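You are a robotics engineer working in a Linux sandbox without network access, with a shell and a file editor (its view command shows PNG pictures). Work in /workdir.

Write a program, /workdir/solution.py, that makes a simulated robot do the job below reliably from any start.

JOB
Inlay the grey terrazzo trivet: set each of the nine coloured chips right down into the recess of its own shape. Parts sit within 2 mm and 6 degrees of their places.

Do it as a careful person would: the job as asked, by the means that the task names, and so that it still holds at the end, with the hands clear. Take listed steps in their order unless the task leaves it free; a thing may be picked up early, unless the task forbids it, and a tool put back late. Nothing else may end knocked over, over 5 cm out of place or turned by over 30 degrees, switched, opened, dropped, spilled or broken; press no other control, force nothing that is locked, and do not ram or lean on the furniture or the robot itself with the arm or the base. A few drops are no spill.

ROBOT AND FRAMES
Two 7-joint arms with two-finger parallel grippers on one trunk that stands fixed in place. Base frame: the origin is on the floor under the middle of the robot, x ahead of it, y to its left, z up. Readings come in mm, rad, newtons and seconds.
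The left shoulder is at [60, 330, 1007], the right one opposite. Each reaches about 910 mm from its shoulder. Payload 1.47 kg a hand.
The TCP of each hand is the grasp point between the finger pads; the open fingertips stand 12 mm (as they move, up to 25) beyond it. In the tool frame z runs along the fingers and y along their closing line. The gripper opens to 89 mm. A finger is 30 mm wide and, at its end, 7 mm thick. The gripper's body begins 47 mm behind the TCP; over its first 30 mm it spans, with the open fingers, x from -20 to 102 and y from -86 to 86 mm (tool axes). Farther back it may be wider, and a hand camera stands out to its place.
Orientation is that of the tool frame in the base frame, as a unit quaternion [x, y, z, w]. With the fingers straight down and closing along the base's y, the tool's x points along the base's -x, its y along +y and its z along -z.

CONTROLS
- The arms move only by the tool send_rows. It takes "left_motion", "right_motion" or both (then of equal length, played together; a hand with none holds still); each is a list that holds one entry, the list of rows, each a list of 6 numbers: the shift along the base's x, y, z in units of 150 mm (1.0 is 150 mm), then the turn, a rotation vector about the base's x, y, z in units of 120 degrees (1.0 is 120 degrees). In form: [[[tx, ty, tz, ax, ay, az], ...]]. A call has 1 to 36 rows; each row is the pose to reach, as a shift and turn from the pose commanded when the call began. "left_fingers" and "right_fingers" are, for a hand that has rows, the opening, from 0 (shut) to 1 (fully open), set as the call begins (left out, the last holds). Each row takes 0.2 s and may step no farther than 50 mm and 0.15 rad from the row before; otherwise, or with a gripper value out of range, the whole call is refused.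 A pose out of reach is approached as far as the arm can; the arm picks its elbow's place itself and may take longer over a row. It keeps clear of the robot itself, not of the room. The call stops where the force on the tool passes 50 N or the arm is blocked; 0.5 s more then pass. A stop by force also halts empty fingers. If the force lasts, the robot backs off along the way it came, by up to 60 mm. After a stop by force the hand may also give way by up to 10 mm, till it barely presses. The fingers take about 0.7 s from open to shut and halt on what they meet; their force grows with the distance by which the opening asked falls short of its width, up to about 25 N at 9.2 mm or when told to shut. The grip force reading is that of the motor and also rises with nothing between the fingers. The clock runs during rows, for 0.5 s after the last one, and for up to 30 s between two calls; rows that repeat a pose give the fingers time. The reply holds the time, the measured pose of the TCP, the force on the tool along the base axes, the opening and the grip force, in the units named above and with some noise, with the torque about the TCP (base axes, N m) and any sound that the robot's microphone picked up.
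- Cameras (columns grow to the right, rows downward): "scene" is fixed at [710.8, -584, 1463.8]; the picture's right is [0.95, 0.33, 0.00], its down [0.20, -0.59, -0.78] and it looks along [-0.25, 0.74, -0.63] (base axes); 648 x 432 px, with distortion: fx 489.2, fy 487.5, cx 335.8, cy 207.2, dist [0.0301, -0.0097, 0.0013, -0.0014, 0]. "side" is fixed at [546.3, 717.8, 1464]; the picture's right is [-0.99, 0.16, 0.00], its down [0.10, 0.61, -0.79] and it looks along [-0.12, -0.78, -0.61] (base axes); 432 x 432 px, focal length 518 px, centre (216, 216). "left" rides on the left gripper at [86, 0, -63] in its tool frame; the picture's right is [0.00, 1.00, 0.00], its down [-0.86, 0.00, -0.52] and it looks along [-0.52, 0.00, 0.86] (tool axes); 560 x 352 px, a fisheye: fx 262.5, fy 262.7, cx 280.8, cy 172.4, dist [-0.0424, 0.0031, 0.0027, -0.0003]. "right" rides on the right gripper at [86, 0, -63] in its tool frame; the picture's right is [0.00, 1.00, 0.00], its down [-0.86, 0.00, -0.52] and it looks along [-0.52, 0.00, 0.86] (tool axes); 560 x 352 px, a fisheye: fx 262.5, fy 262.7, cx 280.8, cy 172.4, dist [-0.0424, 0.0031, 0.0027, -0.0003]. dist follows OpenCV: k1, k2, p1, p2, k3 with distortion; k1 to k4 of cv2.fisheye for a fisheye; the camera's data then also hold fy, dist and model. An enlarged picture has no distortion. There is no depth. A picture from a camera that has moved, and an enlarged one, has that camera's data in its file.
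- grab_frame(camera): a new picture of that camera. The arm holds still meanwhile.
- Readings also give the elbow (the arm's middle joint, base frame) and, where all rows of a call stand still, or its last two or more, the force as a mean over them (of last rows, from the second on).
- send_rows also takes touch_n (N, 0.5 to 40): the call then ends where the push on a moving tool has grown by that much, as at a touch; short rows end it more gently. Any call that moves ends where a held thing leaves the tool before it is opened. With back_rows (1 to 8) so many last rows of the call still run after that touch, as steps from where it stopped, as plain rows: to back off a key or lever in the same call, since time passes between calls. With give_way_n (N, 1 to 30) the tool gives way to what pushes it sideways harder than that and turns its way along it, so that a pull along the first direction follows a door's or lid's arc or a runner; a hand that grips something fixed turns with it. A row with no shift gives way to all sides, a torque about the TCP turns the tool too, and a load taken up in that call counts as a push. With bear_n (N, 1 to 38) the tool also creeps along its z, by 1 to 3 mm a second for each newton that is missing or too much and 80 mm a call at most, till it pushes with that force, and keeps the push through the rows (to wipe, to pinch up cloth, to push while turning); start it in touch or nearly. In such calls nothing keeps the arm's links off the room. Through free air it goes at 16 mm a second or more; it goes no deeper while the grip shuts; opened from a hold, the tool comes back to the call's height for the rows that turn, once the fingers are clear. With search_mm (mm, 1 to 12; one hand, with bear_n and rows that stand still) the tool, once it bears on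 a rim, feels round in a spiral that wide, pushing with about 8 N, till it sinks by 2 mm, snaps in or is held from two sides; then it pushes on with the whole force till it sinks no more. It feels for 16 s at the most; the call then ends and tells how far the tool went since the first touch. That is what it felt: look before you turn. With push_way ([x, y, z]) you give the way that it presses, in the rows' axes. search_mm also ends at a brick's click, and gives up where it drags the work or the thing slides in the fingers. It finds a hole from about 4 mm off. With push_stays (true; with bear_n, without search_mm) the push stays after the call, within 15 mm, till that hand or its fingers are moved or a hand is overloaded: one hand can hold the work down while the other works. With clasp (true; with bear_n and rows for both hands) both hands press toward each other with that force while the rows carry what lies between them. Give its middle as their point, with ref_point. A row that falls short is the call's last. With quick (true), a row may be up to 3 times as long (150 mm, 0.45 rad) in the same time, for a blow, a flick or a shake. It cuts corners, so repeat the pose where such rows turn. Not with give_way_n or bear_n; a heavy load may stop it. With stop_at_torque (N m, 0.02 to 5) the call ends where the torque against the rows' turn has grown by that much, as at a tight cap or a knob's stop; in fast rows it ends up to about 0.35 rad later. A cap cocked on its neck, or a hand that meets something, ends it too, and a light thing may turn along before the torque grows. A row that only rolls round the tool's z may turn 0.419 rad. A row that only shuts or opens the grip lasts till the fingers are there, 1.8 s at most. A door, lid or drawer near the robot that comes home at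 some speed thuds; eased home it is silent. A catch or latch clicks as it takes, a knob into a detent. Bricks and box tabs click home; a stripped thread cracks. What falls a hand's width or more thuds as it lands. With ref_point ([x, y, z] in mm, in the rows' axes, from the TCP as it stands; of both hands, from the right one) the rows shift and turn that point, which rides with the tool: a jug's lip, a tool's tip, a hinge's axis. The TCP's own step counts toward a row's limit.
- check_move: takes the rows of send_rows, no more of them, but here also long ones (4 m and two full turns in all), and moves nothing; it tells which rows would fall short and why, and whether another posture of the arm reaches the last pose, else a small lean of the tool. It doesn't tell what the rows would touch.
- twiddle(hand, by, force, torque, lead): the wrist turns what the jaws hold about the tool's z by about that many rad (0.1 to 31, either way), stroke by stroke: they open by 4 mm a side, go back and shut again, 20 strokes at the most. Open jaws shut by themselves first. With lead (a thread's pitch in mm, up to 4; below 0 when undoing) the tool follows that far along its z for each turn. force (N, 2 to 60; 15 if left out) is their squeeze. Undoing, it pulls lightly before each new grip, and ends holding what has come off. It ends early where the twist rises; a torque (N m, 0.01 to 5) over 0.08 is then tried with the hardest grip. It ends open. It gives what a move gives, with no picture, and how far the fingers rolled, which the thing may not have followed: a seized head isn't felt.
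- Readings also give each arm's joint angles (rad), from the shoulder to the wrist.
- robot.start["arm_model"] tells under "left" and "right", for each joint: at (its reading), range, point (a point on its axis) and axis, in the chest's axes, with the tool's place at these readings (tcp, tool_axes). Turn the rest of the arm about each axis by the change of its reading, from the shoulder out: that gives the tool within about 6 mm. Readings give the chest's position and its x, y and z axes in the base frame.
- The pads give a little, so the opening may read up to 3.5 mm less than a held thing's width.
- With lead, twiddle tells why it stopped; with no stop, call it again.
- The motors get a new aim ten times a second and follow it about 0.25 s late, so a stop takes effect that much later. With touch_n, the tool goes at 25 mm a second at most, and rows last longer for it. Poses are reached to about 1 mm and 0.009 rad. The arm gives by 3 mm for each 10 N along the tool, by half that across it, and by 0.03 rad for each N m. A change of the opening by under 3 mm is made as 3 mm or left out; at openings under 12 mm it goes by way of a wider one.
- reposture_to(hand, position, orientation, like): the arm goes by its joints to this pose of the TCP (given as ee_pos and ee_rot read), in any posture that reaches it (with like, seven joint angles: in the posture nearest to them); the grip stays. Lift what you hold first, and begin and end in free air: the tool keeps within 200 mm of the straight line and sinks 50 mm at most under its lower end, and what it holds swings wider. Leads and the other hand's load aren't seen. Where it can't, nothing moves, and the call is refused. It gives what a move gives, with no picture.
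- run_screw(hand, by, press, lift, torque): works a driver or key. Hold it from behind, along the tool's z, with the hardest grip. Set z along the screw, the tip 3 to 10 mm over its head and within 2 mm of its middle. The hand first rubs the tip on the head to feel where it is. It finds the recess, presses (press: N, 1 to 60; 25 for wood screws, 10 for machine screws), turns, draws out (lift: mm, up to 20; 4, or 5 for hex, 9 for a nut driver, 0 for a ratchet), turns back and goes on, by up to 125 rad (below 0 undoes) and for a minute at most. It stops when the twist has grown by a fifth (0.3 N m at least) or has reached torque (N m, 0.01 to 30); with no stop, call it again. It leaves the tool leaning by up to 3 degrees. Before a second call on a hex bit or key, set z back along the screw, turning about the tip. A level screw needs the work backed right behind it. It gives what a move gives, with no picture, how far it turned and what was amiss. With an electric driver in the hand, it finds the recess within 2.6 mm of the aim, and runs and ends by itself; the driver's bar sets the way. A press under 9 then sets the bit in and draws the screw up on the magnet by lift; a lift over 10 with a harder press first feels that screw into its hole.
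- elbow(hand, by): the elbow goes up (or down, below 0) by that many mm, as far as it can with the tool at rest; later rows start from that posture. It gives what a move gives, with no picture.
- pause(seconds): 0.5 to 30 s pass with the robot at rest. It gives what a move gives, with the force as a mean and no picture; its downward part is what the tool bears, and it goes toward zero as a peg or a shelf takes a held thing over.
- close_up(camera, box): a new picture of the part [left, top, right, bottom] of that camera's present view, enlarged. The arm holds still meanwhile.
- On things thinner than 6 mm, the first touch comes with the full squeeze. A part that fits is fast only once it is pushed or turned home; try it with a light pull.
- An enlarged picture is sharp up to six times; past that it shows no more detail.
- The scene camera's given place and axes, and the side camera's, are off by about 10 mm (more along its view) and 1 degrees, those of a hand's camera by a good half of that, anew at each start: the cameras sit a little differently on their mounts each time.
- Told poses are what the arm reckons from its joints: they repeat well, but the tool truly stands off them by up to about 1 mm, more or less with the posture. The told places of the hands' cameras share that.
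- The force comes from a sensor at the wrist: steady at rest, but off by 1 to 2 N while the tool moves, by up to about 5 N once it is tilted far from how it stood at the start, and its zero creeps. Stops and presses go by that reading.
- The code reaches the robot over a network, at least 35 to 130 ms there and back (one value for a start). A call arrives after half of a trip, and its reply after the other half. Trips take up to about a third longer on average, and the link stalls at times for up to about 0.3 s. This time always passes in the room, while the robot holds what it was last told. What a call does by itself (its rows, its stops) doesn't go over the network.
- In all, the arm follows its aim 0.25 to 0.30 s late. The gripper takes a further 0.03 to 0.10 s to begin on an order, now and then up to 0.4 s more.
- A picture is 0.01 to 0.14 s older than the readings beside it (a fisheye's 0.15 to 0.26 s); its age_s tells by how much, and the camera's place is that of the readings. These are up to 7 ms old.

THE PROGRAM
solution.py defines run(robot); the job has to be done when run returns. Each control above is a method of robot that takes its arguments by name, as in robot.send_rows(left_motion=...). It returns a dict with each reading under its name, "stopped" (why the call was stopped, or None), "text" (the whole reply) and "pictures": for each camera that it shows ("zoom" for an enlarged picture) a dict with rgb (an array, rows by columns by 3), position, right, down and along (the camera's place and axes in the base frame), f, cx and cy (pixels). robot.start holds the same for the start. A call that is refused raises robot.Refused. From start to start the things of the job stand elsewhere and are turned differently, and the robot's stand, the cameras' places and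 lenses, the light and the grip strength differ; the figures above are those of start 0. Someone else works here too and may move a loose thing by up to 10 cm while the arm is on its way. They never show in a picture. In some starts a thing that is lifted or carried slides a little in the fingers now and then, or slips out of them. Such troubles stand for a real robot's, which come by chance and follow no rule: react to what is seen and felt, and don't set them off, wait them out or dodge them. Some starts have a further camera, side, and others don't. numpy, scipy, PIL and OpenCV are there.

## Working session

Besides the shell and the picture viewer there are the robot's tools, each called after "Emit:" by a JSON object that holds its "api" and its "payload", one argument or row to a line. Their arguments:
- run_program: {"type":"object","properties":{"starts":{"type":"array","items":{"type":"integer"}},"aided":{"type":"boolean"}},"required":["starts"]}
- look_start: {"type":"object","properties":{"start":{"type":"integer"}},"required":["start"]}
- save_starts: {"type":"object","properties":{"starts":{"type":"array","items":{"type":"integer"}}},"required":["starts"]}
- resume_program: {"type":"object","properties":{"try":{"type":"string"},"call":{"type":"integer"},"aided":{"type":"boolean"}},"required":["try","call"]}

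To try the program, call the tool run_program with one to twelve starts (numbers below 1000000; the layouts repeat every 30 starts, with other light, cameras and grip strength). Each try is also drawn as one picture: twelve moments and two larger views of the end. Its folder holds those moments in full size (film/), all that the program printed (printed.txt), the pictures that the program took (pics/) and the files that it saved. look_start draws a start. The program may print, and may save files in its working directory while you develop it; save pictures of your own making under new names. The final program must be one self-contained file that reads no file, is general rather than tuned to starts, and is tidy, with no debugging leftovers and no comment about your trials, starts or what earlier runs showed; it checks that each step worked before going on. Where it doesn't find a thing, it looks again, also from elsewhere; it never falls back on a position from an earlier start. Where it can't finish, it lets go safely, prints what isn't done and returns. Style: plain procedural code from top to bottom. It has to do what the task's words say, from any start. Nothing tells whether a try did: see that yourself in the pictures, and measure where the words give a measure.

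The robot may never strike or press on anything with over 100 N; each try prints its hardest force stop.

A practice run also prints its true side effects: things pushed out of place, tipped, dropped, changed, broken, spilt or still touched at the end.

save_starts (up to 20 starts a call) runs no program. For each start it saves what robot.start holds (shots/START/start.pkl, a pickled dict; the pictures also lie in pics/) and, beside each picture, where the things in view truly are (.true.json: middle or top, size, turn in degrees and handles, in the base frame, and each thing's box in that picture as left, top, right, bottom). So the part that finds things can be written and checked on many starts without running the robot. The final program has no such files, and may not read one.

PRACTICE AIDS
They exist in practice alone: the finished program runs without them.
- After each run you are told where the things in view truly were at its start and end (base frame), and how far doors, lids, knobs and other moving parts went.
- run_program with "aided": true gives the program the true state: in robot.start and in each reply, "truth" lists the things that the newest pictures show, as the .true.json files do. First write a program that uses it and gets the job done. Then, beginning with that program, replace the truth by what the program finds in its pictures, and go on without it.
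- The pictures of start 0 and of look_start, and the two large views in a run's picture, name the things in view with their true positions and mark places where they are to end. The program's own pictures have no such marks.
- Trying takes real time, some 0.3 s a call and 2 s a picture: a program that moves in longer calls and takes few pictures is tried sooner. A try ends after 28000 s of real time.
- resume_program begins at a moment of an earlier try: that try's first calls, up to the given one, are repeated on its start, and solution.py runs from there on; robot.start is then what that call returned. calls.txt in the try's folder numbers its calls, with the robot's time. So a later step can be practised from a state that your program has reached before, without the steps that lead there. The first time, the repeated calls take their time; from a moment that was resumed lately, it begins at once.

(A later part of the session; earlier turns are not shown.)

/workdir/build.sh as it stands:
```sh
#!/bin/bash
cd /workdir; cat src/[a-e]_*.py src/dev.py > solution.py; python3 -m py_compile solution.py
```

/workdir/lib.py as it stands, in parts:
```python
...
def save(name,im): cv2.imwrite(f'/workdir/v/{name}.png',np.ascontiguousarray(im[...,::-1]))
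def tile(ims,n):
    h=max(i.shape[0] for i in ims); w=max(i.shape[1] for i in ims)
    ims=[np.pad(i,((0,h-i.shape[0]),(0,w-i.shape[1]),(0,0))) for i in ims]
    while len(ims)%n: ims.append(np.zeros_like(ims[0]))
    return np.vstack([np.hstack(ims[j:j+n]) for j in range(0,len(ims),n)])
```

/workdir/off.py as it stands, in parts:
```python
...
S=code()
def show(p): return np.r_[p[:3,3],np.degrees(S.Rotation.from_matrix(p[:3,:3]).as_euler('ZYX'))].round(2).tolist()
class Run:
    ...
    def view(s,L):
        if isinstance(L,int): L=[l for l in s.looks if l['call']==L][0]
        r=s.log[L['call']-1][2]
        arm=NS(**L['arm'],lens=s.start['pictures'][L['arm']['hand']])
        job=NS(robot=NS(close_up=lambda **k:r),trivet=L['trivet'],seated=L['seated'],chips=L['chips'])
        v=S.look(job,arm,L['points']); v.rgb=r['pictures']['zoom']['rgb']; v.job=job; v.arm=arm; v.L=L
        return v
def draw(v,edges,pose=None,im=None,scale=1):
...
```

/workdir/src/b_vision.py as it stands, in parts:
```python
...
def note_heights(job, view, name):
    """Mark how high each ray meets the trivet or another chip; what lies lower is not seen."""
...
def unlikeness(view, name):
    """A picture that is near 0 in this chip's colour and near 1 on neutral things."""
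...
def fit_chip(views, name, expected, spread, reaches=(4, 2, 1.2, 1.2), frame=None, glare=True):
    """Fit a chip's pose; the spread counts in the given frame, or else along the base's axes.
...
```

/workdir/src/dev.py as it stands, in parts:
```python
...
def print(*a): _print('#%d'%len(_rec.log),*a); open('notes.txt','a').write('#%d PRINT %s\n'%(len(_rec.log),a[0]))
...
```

```bash
cd /workdir && sed -i "s/-e 's\/, swell=change\\\\\[6\\\\\])\/)\/'/-e 's\/, swell=change\\\\[6\\\\]\/\/'/" final.sh && cat final.sh | head -3; ./final.sh; ./build.sh; grep -n "CHAOS=\|HEM=" solution.py
```

```text
#!/bin/bash
cd /workdir
cat src/[a-d]_*.py | grep -v "^ *note(" | sed -e 's/, swell=0.0)/)/' -e 's/, swell=change\[6\]//' > solution.py
unused top: []
undefined: set() lines 1645
1663:CHAOS=2
1664:HEM=3
```

Emit:
{"api": "run_program", "payload": {
  "starts": [10,17,18,1,6,11,14,19],
  "aided": true
}}

```text
start 10: the program ran to its end; ended at 665 s after 354 calls; force stops 0; side effects: none; picture: runs/021_start10/film.png
truly, at the start (base frame, mm): grey terrazzo trivet middle [618.0, 66.0, 857.0], turned -90.0 degrees; red chip middle [515.0, -91.0, 858.0], turned 94.0 degrees; yellow chip middle [587.0, 208.0, 858.0], turned 30.0 degrees; teal chip middle [647.0, 221.0, 858.0], turned -81.0 degrees; purple chip middle [680.0, -195.0, 858.0], turned 175.0 degrees; orange chip middle [719.0, -127.0, 858.0], turned -82.0 degrees; green chip middle [506.0, 221.0, 858.0], turned -79.0 degrees; blue chip middle [548.0, -215.0, 858.0], turned -156.0 degrees; pink chip middle [641.0, 295.0, 858.0], turned 84.0 degrees; black chip middle [596.0, -97.0, 858.0], turned -173.0 degrees
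truly, at the end (base frame, mm): grey terrazzo trivet middle [618.0, 66.0, 857.0], turned -90.0 degrees; red chip middle [682.0, 132.0, 866.0], turned -70.0 degrees; yellow chip middle [682.0, 69.0, 866.0], turned 25.0 degrees; teal chip middle [680.0, 6.0, 866.0], turned -130.0 degrees; purple chip middle [618.0, 127.0, 866.0], turned -26.0 degrees; orange chip middle [619.0, 65.0, 866.0], turned -106.0 degrees; green chip middle [619.0, 5.0, 866.0], turned -40.0 degrees; blue chip middle [559.0, 128.0, 866.0], turned 70.0 degrees; pink chip middle [560.0, 70.0, 866.0], turned 110.0 degrees; black chip middle [557.0, 5.0, 866.0], turned 10.0 degrees
truly, parts that move: spray bottle trigger turns from 0 (shut) to 20 (open) degrees: -0 at the start, -0 to -0 on the way, -0 at the end
#48 Looking again: the black chip slipped out of the fingers.
#96 Looking again: the orange chip slipped out of the fingers.
#145 Looking again: the red chip slipped out of the fingers.
#258 TAMP pink -0.16 0.0
#268 Looking again: the teal chip slipped out of the fingers.
#311 red left clear 28.01 [-0.0, -0.0] [603.94, -69.05, 865.39, -67.69, 0.0, 0.0]
#354 All nine chips are set in.
calls 354 cpu 44 wall 1085 clock 664.6

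start 17: the program ran to its end; ended at 657 s after 338 calls; force stops 0; side effects: none; picture: runs/021_start17/film.png
truly, at the start (base frame, mm): grey terrazzo trivet middle [690.0, -37.0, 857.0], turned -87.0 degrees; red chip middle [616.0, -200.0, 858.0], turned -121.0 degrees; yellow chip middle [726.0, 110.0, 858.0], turned 80.0 degrees; teal chip middle [625.0, 218.0, 858.0], turned -93.0 degrees; purple chip middle [729.0, -300.0, 858.0], turned 2.0 degrees; orange chip middle [804.0, -179.0, 858.0], turned 142.0 degrees; green chip middle [650.0, 124.0, 858.0], turned 11.0 degrees; blue chip middle [615.0, -261.0, 858.0], turned 0.0 degrees; pink chip middle [731.0, 212.0, 858.0], turned -174.0 degrees; black chip middle [730.0, -214.0, 858.0], turned 81.0 degrees
truly, at the end (base frame, mm): grey terrazzo trivet middle [691.0, -37.0, 857.0], turned -87.0 degrees; red chip middle [751.0, 32.0, 866.0], turned -67.0 degrees; yellow chip middle [754.0, -31.0, 866.0], turned 28.0 degrees; teal chip middle [754.0, -95.0, 866.0], turned -127.0 degrees; purple chip middle [687.0, 24.0, 866.0], turned -22.0 degrees; orange chip middle [691.0, -39.0, 866.0], turned -102.0 degrees; green chip middle [694.0, -97.0, 866.0], turned -37.0 degrees; blue chip middle [629.0, 21.0, 866.0], turned 73.0 degrees; pink chip middle [632.0, -36.0, 866.0], turned 114.0 degrees; black chip middle [631.0, -101.0, 866.0], turned 12.0 degrees
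truly, parts that move: spray bottle trigger turns from 0 (shut) to 20 (open) degrees: -0 at the start, -0 to -0 on the way, -0 at the end
#52 Looking again: the black chip slipped out of the fingers.
#121 Looking again: the blue chip slipped out of the fingers.
#188 Looking again: the green chip slipped out of the fingers.
#281 green right clear 30.89 [60.0, -0.0] [724.29, -173.54, 865.42, -15.64, 0.0, 0.0]
#338 All nine chips are set in.
calls 338 cpu 51 wall 1006 clock 657.1

start 18: the program ran to its end; ended at 766 s after 399 calls; force stops 0; side effects: none; picture: runs/021_start18/film.png
truly, at the start (base frame, mm): grey terrazzo trivet middle [610.0, 100.0, 857.0], turned -90.0 degrees; red chip middle [521.0, -55.0, 858.0], turned -62.0 degrees; yellow chip middle [684.0, 264.0, 858.0], turned 22.0 degrees; teal chip middle [519.0, 368.0, 858.0], turned 19.0 degrees; purple chip middle [704.0, -140.0, 858.0], turned 56.0 degrees; orange chip middle [714.0, -55.0, 858.0], turned 135.0 degrees; green chip middle [532.0, 266.0, 858.0], turned -163.0 degrees; blue chip middle [573.0, -117.0, 858.0], turned -17.0 degrees; pink chip middle [611.0, 313.0, 858.0], turned -134.0 degrees; black chip middle [643.0, -54.0, 858.0], turned -19.0 degrees
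truly, at the end (base frame, mm): grey terrazzo trivet middle [610.0, 100.0, 857.0], turned -90.0 degrees; red chip middle [674.0, 166.0, 866.0], turned -69.0 degrees; yellow chip middle [673.0, 103.0, 866.0], turned 26.0 degrees; teal chip middle [671.0, 38.0, 866.0], turned -130.0 degrees; purple chip middle [610.0, 160.0, 866.0], turned -24.0 degrees; orange chip middle [610.0, 99.0, 866.0], turned -105.0 degrees; green chip middle [610.0, 38.0, 866.0], turned -40.0 degrees; blue chip middle [550.0, 161.0, 866.0], turned 70.0 degrees; pink chip middle [551.0, 105.0, 866.0], turned 111.0 degrees; black chip middle [548.0, 39.0, 866.0], turned 10.0 degrees
truly, parts that move: spray bottle trigger turns from 0 (shut) to 20 (open) degrees: -0 at the start, -0 to -0 on the way, -0 at the end
#52 Looking again: the black chip slipped out of the fingers.
#119 Looking again: the yellow chip slipped out of the fingers.
#227 Looking again: the orange chip slipped out of the fingers.
#399 All nine chips are set in.
calls 399 cpu 50 wall 1133 clock 765.7

start 1: the program ran to its end; ended at 834 s after 429 calls; force stops 0; side effects: none; picture: runs/021_start1/film.png
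truly, at the start (base frame, mm): grey terrazzo trivet middle [662.0, 54.0, 857.0], turned -88.0 degrees; red chip middle [597.0, -96.0, 858.0], turned 1.0 degrees; yellow chip middle [720.0, 268.0, 858.0], turned -169.0 degrees; teal chip middle [611.0, 325.0, 858.0], turned 66.0 degrees; purple chip middle [648.0, -185.0, 858.0], turned -146.0 degrees; orange chip middle [749.0, -195.0, 858.0], turned 4.0 degrees; green chip middle [621.0, 227.0, 858.0], turned 37.0 degrees; blue chip middle [573.0, -161.0, 858.0], turned 180.0 degrees; pink chip middle [686.0, 333.0, 858.0], turned 50.0 degrees; black chip middle [693.0, -110.0, 858.0], turned 5.0 degrees
truly, at the end (base frame, mm): grey terrazzo trivet middle [662.0, 54.0, 857.0], turned -88.0 degrees; red chip middle [724.0, 122.0, 866.0], turned -68.0 degrees; yellow chip middle [726.0, 58.0, 866.0], turned 26.0 degrees; teal chip middle [725.0, -5.0, 866.0], turned 52.0 degrees; purple chip middle [661.0, 114.0, 866.0], turned -24.0 degrees; orange chip middle [662.0, 53.0, 866.0], turned -104.0 degrees; green chip middle [665.0, -8.0, 866.0], turned -38.0 degrees; blue chip middle [602.0, 114.0, 866.0], turned 72.0 degrees; pink chip middle [604.0, 56.0, 866.0], turned 112.0 degrees; black chip middle [602.0, -9.0, 866.0], turned 11.0 degrees
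truly, parts that move: stirrer power key slides from 0 (shut) to 2 (open) mm: -0 at the start, -0 to -0 on the way, -0 at the end
#56 Looking again: the black chip slipped out of the fingers.
#84 Looking again: the black chip slipped out of the fingers.
#133 Looking again: the black chip slipped out of the fingers.
#185 Looking again: the green chip slipped out of the fingers.
#228 Looking again: the red chip slipped out of the fingers.
#388 red left clear 28.01 [30.0, -0.0] [670.78, 187.71, 867.07, 111.07, 0.0, 0.0]
#429 All nine chips are set in.
calls 429 cpu 63 wall 1274 clock 834.2

start 6: the program ran to its end; ended at 634 s after 344 calls; force stops 0; side effects: none; picture: runs/021_start6/film.png
truly, at the start (base frame, mm): grey terrazzo trivet middle [645.0, 88.0, 857.0], turned -95.0 degrees; red chip middle [558.0, -77.0, 858.0], turned 170.0 degrees; yellow chip middle [717.0, 231.0, 858.0], turned -5.0 degrees; teal chip middle [617.0, 387.0, 858.0], turned 75.0 degrees; purple chip middle [687.0, -146.0, 858.0], turned -92.0 degrees; orange chip middle [745.0, -66.0, 858.0], turned -70.0 degrees; green chip middle [600.0, 286.0, 858.0], turned 12.0 degrees; blue chip middle [617.0, -161.0, 858.0], turned 19.0 degrees; pink chip middle [702.0, 387.0, 858.0], turned -43.0 degrees; black chip middle [668.0, -75.0, 858.0], turned 8.0 degrees
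truly, at the end (base frame, mm): grey terrazzo trivet middle [645.0, 88.0, 857.0], turned -95.0 degrees; red chip middle [713.0, 149.0, 866.0], turned -75.0 degrees; yellow chip middle [709.0, 86.0, 866.0], turned 21.0 degrees; teal chip middle [701.0, 23.0, 866.0], turned 46.0 degrees; purple chip middle [649.0, 148.0, 866.0], turned -29.0 degrees; orange chip middle [645.0, 87.0, 866.0], turned -110.0 degrees; green chip middle [641.0, 27.0, 866.0], turned -45.0 degrees; blue chip middle [591.0, 154.0, 866.0], turned 65.0 degrees; pink chip middle [587.0, 97.0, 866.0], turned 105.0 degrees; black chip middle [578.0, 32.0, 866.0], turned 5.0 degrees
truly, parts that move: spray bottle trigger turns from 0 (shut) to 20 (open) degrees: -0 at the start, -0 to -0 on the way, -0 at the end
#52 Looking again: the black chip slipped out of the fingers.
#106 Looking again: the red chip slipped out of the fingers.
#162 Looking again: the green chip slipped out of the fingers.
#306 green left clear 28.08 [30.0, -0.0] [615.15, 219.37, 866.64, -3.84, 0.0, 0.0]
#344 All nine chips are set in.
calls 344 cpu 48 wall 985 clock 634.3

start 11: the program ran to its end; ended at 1022 s after 522 calls; force stops 0; side effects: none; picture: runs/021_start11/film.png
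truly, at the start (base frame, mm): grey terrazzo trivet middle [655.0, -54.0, 857.0], turned -92.0 degrees; red chip middle [604.0, -202.0, 858.0], turned -29.0 degrees; yellow chip middle [667.0, 113.0, 858.0], turned -114.0 degrees; teal chip middle [621.0, 223.0, 858.0], turned -152.0 degrees; purple chip middle [660.0, -292.0, 858.0], turned 91.0 degrees; orange chip middle [753.0, -201.0, 858.0], turned 1.0 degrees; green chip middle [564.0, 138.0, 858.0], turned 132.0 degrees; blue chip middle [581.0, -264.0, 858.0], turned 26.0 degrees; pink chip middle [745.0, 175.0, 858.0], turned 101.0 degrees; black chip middle [786.0, -85.0, 858.0], turned 97.0 degrees
truly, at the end (base frame, mm): grey terrazzo trivet middle [655.0, -54.0, 857.0], turned -92.0 degrees; red chip middle [721.0, 9.0, 866.0], turned -71.0 degrees; yellow chip middle [719.0, -54.0, 866.0], turned 23.0 degrees; teal chip middle [714.0, -117.0, 866.0], turned -132.0 degrees; purple chip middle [657.0, 6.0, 866.0], turned -27.0 degrees; orange chip middle [655.0, -56.0, 866.0], turned -107.0 degrees; green chip middle [653.0, -115.0, 866.0], turned -42.0 degrees; blue chip middle [598.0, 10.0, 866.0], turned 68.0 degrees; pink chip middle [596.0, -48.0, 866.0], turned 108.0 degrees; black chip middle [591.0, -112.0, 866.0], turned 8.0 degrees
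truly, parts that move: spray bottle trigger turns from 0 (shut) to 20 (open) degrees: -0 at the start, -0 to -0 on the way, -0 at the end
#50 Looking again: the pink chip slipped out of the fingers.
#88 Looking again: the pink chip slipped out of the fingers.
#112 Looking again: the pink chip is not where it was.
#149 Looking again: the green chip slipped out of the fingers.
#270 Looking again: the green chip slipped out of the fingers.
#310 Looking again: the green chip slipped out of the fingers.
#369 Looking again: the red chip slipped out of the fingers.
#451 red right clear 28.0 [60.0, -0.0] [606.18, -187.16, 865.99, -68.56, 0.0, 0.0]
#522 All nine chips are set in.
calls 522 cpu 91 wall 1508 clock 1022.4

start 14: the program ran to its end; ended at 766 s after 391 calls; force stops 0; side effects: none; picture: runs/021_start14/film.png
truly, at the start (base frame, mm): grey terrazzo trivet middle [649.0, -42.0, 857.0], turned -92.0 degrees; red chip middle [556.0, -183.0, 858.0], turned 98.0 degrees; yellow chip middle [723.0, 146.0, 858.0], turned -94.0 degrees; teal chip middle [598.0, 199.0, 858.0], turned 37.0 degrees; purple chip middle [664.0, -303.0, 858.0], turned 9.0 degrees; orange chip middle [750.0, -236.0, 858.0], turned -80.0 degrees; green chip middle [594.0, 129.0, 858.0], turned -134.0 degrees; blue chip middle [560.0, -271.0, 858.0], turned 122.0 degrees; pink chip middle [668.0, 231.0, 858.0], turned 9.0 degrees; black chip middle [643.0, -201.0, 858.0], turned 172.0 degrees
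truly, at the end (base frame, mm): grey terrazzo trivet middle [649.0, -42.0, 857.0], turned -92.0 degrees; red chip middle [715.0, 21.0, 866.0], turned -72.0 degrees; yellow chip middle [713.0, -43.0, 866.0], turned 23.0 degrees; teal chip middle [708.0, -105.0, 866.0], turned 48.0 degrees; purple chip middle [652.0, 18.0, 866.0], turned -27.0 degrees; orange chip middle [650.0, -44.0, 866.0], turned -107.0 degrees; green chip middle [648.0, -104.0, 866.0], turned -42.0 degrees; blue chip middle [592.0, 21.0, 866.0], turned 68.0 degrees; pink chip middle [591.0, -36.0, 866.0], turned 108.0 degrees; black chip middle [585.0, -100.0, 866.0], turned 8.0 degrees
truly, parts that move: spray bottle trigger turns from 0 (shut) to 20 (open) degrees: -0 at the start, -0 to -0 on the way, -0 at the end
#56 Looking again: the pink chip slipped out of the fingers.
#106 Looking again: the orange chip slipped out of the fingers.
#228 Looking again: the green chip slipped out of the fingers.
#286 green right clear 28.03 [60.0, -0.0] [697.04, -176.06, 866.3, 175.39, 0.0, 0.0]
#391 All nine chips are set in.
calls 391 cpu 54 wall 1202 clock 765.9

start 19: the program ran to its end; ended at 900 s after 471 calls; force stops 0; side effects: none; picture: runs/021_start19/film.png
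truly, at the start (base frame, mm): grey terrazzo trivet middle [641.0, -57.0, 857.0], turned -93.0 degrees; red chip middle [571.0, -204.0, 858.0], turned -138.0 degrees; yellow chip middle [648.0, 145.0, 858.0], turned -100.0 degrees; teal chip middle [572.0, 210.0, 858.0], turned -171.0 degrees; purple chip middle [706.0, -290.0, 858.0], turned 10.0 degrees; orange chip middle [725.0, -213.0, 858.0], turned -86.0 degrees; green chip middle [577.0, 135.0, 858.0], turned 65.0 degrees; blue chip middle [633.0, -302.0, 858.0], turned -12.0 degrees; pink chip middle [649.0, 211.0, 858.0], turned 28.0 degrees; black chip middle [775.0, -189.0, 858.0], turned 77.0 degrees
truly, at the end (base frame, mm): grey terrazzo trivet middle [641.0, -57.0, 857.0], turned -93.0 degrees; red chip middle [709.0, 5.0, 866.0], turned -73.0 degrees; yellow chip middle [705.0, -59.0, 866.0], turned 22.0 degrees; teal chip middle [698.0, -121.0, 866.0], turned -134.0 degrees; purple chip middle [644.0, 3.0, 866.0], turned -28.0 degrees; orange chip middle [641.0, -58.0, 866.0], turned -108.0 degrees; green chip middle [638.0, -118.0, 866.0], turned -43.0 degrees; blue chip middle [586.0, 7.0, 866.0], turned 66.0 degrees; pink chip middle [583.0, -49.0, 866.0], turned 107.0 degrees; black chip middle [575.0, -115.0, 866.0], turned 7.0 degrees
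truly, parts that move: spray bottle trigger turns from 0 (shut) to 20 (open) degrees: -0 at the start, -0 to -0 on the way, -0 at the end
#54 Looking again: the black chip does not lie right in the fingers.
#87 Looking again: the blue chip slipped out of the fingers.
#144 Looking again: the purple chip slipped out of the fingers.
#202 Looking again: the orange chip slipped out of the fingers.
#305 Looking again: the yellow chip slipped out of the fingers.
#341 orange right clear 28.76 [60.0, -0.0] [640.0, -193.07, 865.79, 49.22, 0.0, 0.0]
#382 Looking again: the black chip does not lie right in the fingers.
#471 All nine chips are set in.
calls 471 cpu 83 wall 1326 clock 900.4
```

```bash
cd /workdir; grep -n "black" runs/021_start19/notes.txt | cut -c1-170 | head -40; awk -F'[# ]' '$2>=44 && $2<=56 || $2>=370 && $2<=384' runs/021_start19/notes.txt | cut -c1-170; echo; awk -F'[# ]' '$2>=95 && $2<=135' runs/021_start11/notes.txt | cut -c1-170
```

```text
6:#22 search black [774.44, -190.3, 865.79, 76.74, -0.0, 0.0] 0.96
18:#48 black right in 21.0 [-103.26, 21.0] [576.2, -114.44, 873.79, 7.51, 0.0, 0.0]
23:#54 PRINT Looking again: the black chip does not lie right in the fingers.
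34:#76   anyhow black 0.69
35:#76 STUDY black [767.18, -194.71, 865.79] [774.35, -190.04, 865.34, 77.74, -1.91, 0.28] 0 1.93 -1.25 1.0 0
55:#117   anyhow black 0.68
56:#117 STUDY black [767.18, -194.71, 865.79] [774.3, -189.94, 865.41, 77.46, -1.28, 1.29] 0 1.82 -1.16 1.0 0
85:#173   anyhow black 0.91
86:#173 STUDY black [767.18, -194.71, 865.79] [774.06, -189.59, 866.09, 77.14, -0.38, -1.23] 0 1.28 -0.06 1.0 0
116:#230   anyhow black 0.83
117:#230 STUDY black [767.18, -194.71, 865.79] [774.37, -189.59, 865.92, 77.35, -0.44, 0.78] 0 0.89 -0.2 1.0 0
181:#341   anyhow black 0.67
182:#341 STUDY black [769.18, -192.71, 865.79] [774.27, -189.9, 864.78, 77.89, -2.63, -0.04] 0 2.63 -2.01 1.0 0
202:#376 black right in 51.0 [-102.12, 31.0] [576.2, -114.44, 873.79, 7.51, 0.0, 0.0]
207:#382 PRINT Looking again: the black chip does not lie right in the fingers.
219:#412   anyhow black 0.74
220:#412 STUDY black [767.18, -194.71, 865.79] [774.26, -189.86, 865.41, 77.88, -2.01, -0.45] 0 2.06 -1.05 1.0 0
221:#412 black right down 52.6 [150.76, 15.0] [614.56, 170.84, 865.79, 107.87, 0.0, 0.0]
229:#433   anyhow black 0.6
230:#433 STUDY black [614.56, 170.84, 867.73] [614.78, 172.1, 867.0, 110.14, 1.99, 3.14] 0 3.71 -1.52 1.0 0
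231:#433 black left in 0.0 [110.08, -0.0] [576.2, -114.44, 875.73, 7.51, 0.0, 0.0]
241:#449  seated black [-0.94, 0.18, 0.0, -0.43, -0.0, -0.01] 0.81 102.0
254:#469  cork black 0.0
#46 search orange [727.67, -213.83, 867.73, -84.61, -0.01, 0.01] 1.0
#48 reposture left [-0.35, -0.38, -0.01, 2.05, -0.0, 1.47, -0.52]
#48 black right in 21.0 [-103.26, 21.0] [576.2, -114.44, 873.79, 7.51, 0.0, 0.0]
#50  hover [-0.35, 0.03, 0.0, 0.24, 0.0, 0.0] 0.87 142.0
#51   lower 14 [0.61, -0.61, 13.63, -0.06, 0.07, -0.15] 0.1
#52   lower 0 [-0.32, 0.3, 0.43, -0.06, 0.07, -0.15] 0.3
#54  grip 0.0 [0.17, 0.41, -0.0, 0.67, 0.0, 0.01] 0.02 2.0 -0.5
#54 PRINT Looking again: the black chip does not lie right in the fingers.
#370   lower 13 [-0.13, -0.47, 13.15, 0.12, -0.19, 0.08] -0.3
#371   lower 8 [0.01, 0.73, 7.95, 0.12, -0.19, 0.08] -0.2
#372   lower -2.5 [-0.3, 0.23, 1.26, 0.12, 0.43, 0.33] 5.2
#373   lower -2.5 [-0.28, 0.49, 1.17, 0.12, 0.45, 0.44] 9.3
#376  seated orange [-0.21, -0.17, 0.0, -0.06, -0.02, 0.01] 0.93 112.0
#376 black right in 51.0 [-102.12, 31.0] [576.2, -114.44, 873.79, 7.51, 0.0, 0.0]
#378  hover [-0.3, 0.04, -0.0, -0.36, 0.01, 0.02] 0.79 128.0
#379   lower 14 [-0.17, 0.92, 14.26, -0.07, 0.21, -0.02] 0.3
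#380   lower 0 [0.6, -0.24, 0.06, -0.07, 0.21, -0.02] 0.1
#382  grip 0.0 [-0.39, -0.53, -0.01, -0.07, 0.0, -0.01] 0.13 8.0 -0.5
#382 PRINT Looking again: the black chip does not lie right in the fingers.

#96 search yellow [667.35, 111.71, 867.28, -114.24, -0.01, 0.0] 1.0
#96 search teal [621.73, 221.7, 867.28, 28.21, 0.01, 0.0] 1.0
#96 search green [564.3, 137.19, 867.28, 130.96, 0.0, -0.0] 1.0
#98 search orange [754.02, -203.18, 867.28, 0.76, -0.01, 0.01] 0.99
#98 search red [603.86, -204.59, 867.28, -28.49, -0.0, -0.01] 0.96
#98 search black [786.07, -86.5, 867.28, 95.94, -0.0, -0.0] 0.91
#101 search purple [661.0, -293.17, 865.99, 91.3, 0.0, 0.0] 1.0
#101 search blue [581.36, -264.95, 865.99, 25.98, -0.01, 0.02] 0.98
#107   anyhow pink 0.65
#107 STUDY pink [735.08, 36.98, 865.99] [733.96, 53.48, 872.2, 171.31, 5.32, 40.55] 0 40.84 -1.73 1.0 0
#110 reposture right [-0.34, -0.38, -0.02, 2.05, -0.01, 1.48, -0.52]
#110 pink left down 58.13 [101.63, 15.0] [695.84, 171.94, 875.22, -158.69, 5.32, 40.55]
#112  hover [-1.3, 3.05, -2.77, 1.27, 1.09, -0.14] 0.13 22.0
#112 PRINT Looking again: the pink chip is not where it was.
#115 trivet 0.9 [655.08, -55.02, 865.18, -2.0, 0.0, 0.0] 1.0 1222.0 [655.46, -55.3, 865.22, -2.07, -0.46, 0.02]
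#119 search teal [621.77, 221.57, 867.28, 28.34, 0.01, 0.0] 1.0
#119 search green [564.41, 137.13, 867.28, 130.95, -0.0, -0.0] 1.0
#119 search yellow [667.36, 111.66, 867.28, -113.85, -0.01, 0.01] 0.99
#120 search red [720.17, 96.21, 867.28, 7.84, 0.01, 0.0] 0.45
#122 search orange [753.92, -202.72, 867.28, 0.66, -0.01, 0.01] 0.99
#122 search red [603.78, -204.22, 867.28, -28.33, -0.0, -0.01] 0.94
#122 search black [786.06, -86.07, 867.28, 96.0, 0.0, -0.0] 0.92
#125 search purple [661.19, -293.06, 865.99, 91.18, -0.0, 0.01] 1.0
#125 search blue [581.52, -264.88, 865.99, 26.03, -0.0, 0.02] 1.0
#131   anyhow pink 0
#131 STUDY pink [733.73, 48.26, 865.99] [0.0, 0.0, 0.0, 0.0, 0.0, 0.0] 0 0 0 0.0 0
```

```bash
cd /workdir && cat > t27.py <<'EOF'
from off import *
ims=[]
R=Run(21,19)
for c in (50,54,378,382):
    v=R.view(c); name='black'; S.note_heights(v.job,v,name); pose=v.L['chips'][name]
    f=S.fit_chip([v],name,pose,[3,3,.05,.001,.001,.02],(3,2,1.2,1.2)); print(c,f.agreement,show(np.linalg.inv(pose)@f.pose))
    ims.append(cv2.resize(draw(v,f.edges),(450,450)))
    if c in (54,382): ims.append(cv2.resize(draw(v,[],im=S.unlikeness(v,name)-.85*v.light),(450,450)))
R=Run(21,11)
for L in R.looks:
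    if 102<=L['call']<=112 or 128<L['call']<=138:
        v=R.view(L); im=cv2.resize(v.rgb,(450,450)); cv2.putText(im,str(L['call']),(5,20),0,.7,(255,0,0),2); ims.append(im)
save('a',tile(ims,4))
EOF
python3 t27.py;  awk -F'[# ]' '$2>=131 && $2<=200' runs/021_start11/notes.txt | grep -v search | cut -c1-170 | head -30
```

```text
50 0.7439024390243902 [-0.35, 0.04, 0.0, 0.24, 0.0, 0.0]
54 0.3181818181818182 [0.92, 1.48, -0.0, -1.09, 0.0, 0.0]
378 0.7654320987654321 [-0.34, 0.03, -0.0, -0.31, 0.0, 0.0]
382 0.12903225806451613 [-0.41, -0.66, -0.0, 0.03, 0.0, 0.0]
#131   anyhow pink 0
#131 STUDY pink [733.73, 48.26, 865.99] [0.0, 0.0, 0.0, 0.0, 0.0, 0.0] 0 0 0 0.0 0
#138   anyhow pink 0.66
#138 STUDY pink [719.08, 86.98, 865.99] [719.27, 101.84, 866.04, -171.31, -1.89, 0.41] 0 1.94 -0.51 1.0 0
#138 green right in 0.0 [130.95, -0.0] [653.15, -115.99, 873.99, -42.1, 0.0, 0.0]
#140  hover [1.5, -0.33, -0.01, 1.06, 0.03, 0.0] 1.0 164.0
#141   lower 14 [-0.38, 0.39, 14.82, -0.17, -0.03, -0.0] 0.0
#142   lower 0 [0.43, -0.06, -0.18, -0.17, -0.03, -0.0] -0.1
#144  grip -0.1 [-0.05, -0.15, -0.0, -0.13, 0.0, 0.0] 1.0 62.0 -0.27
#144 CHAOS green [675.04, -218.12, 849.99] 57.79 23.26
#149 PRINT Looking again: the green chip slipped out of the fingers.
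#153 reposture right [-0.35, -0.38, -0.01, 2.05, -0.01, 1.48, -0.52]
#155 trivet 0.9 [655.08, -55.02, 863.89, -2.0, 0.0, 0.0] 1.0 1222.0 [655.59, -54.7, 863.91, -1.79, 0.14, 0.15]
#173   anyhow green 0
#173 STUDY green [674.8, -217.9, 865.99] [0.0, 0.0, 0.0, 0.0, 0.0, 0.0] 0 0 0 0.0 0
#180   anyhow green 0.91
#180 STUDY green [721.08, -225.02, 865.99] [726.54, -235.36, 869.06, 162.76, 0.18, -46.18] 4 43.82 -0.42 1.0 0
#188   anyhow pink 0.91
#188 STUDY pink [715.08, 99.98, 867.28] [720.05, 100.32, 867.33, -171.5, 1.17, 0.1] 0 1.17 -0.37 1.0 0
#191 reposture left [-0.35, -0.38, -0.02, 2.05, -0.01, 1.48, -0.52]
#191 green right down 58.11 [-124.33, 0.0] [673.31, -223.62, 869.48, 162.76, 0.18, -46.18]
#193  hover [0.01, 0.14, 0.15, -0.03, 0.02, -0.01] 0.91 148.0
#194   lower 14 [0.1, -9.71, 9.17, -0.12, 0.02, 0.09] 0.2
#195   lower 0 [-0.33, -0.5, 0.13, -0.12, 0.02, 0.09] 0.0
#197  grip -0.78 [-0.42, -0.46, -0.49, -0.12, 0.14, 0.0] 0.94 90.0 0.01
#200   lower 9 [-0.43, -6.62, 6.36, -0.16, 0.26, -0.03] -0.5
```

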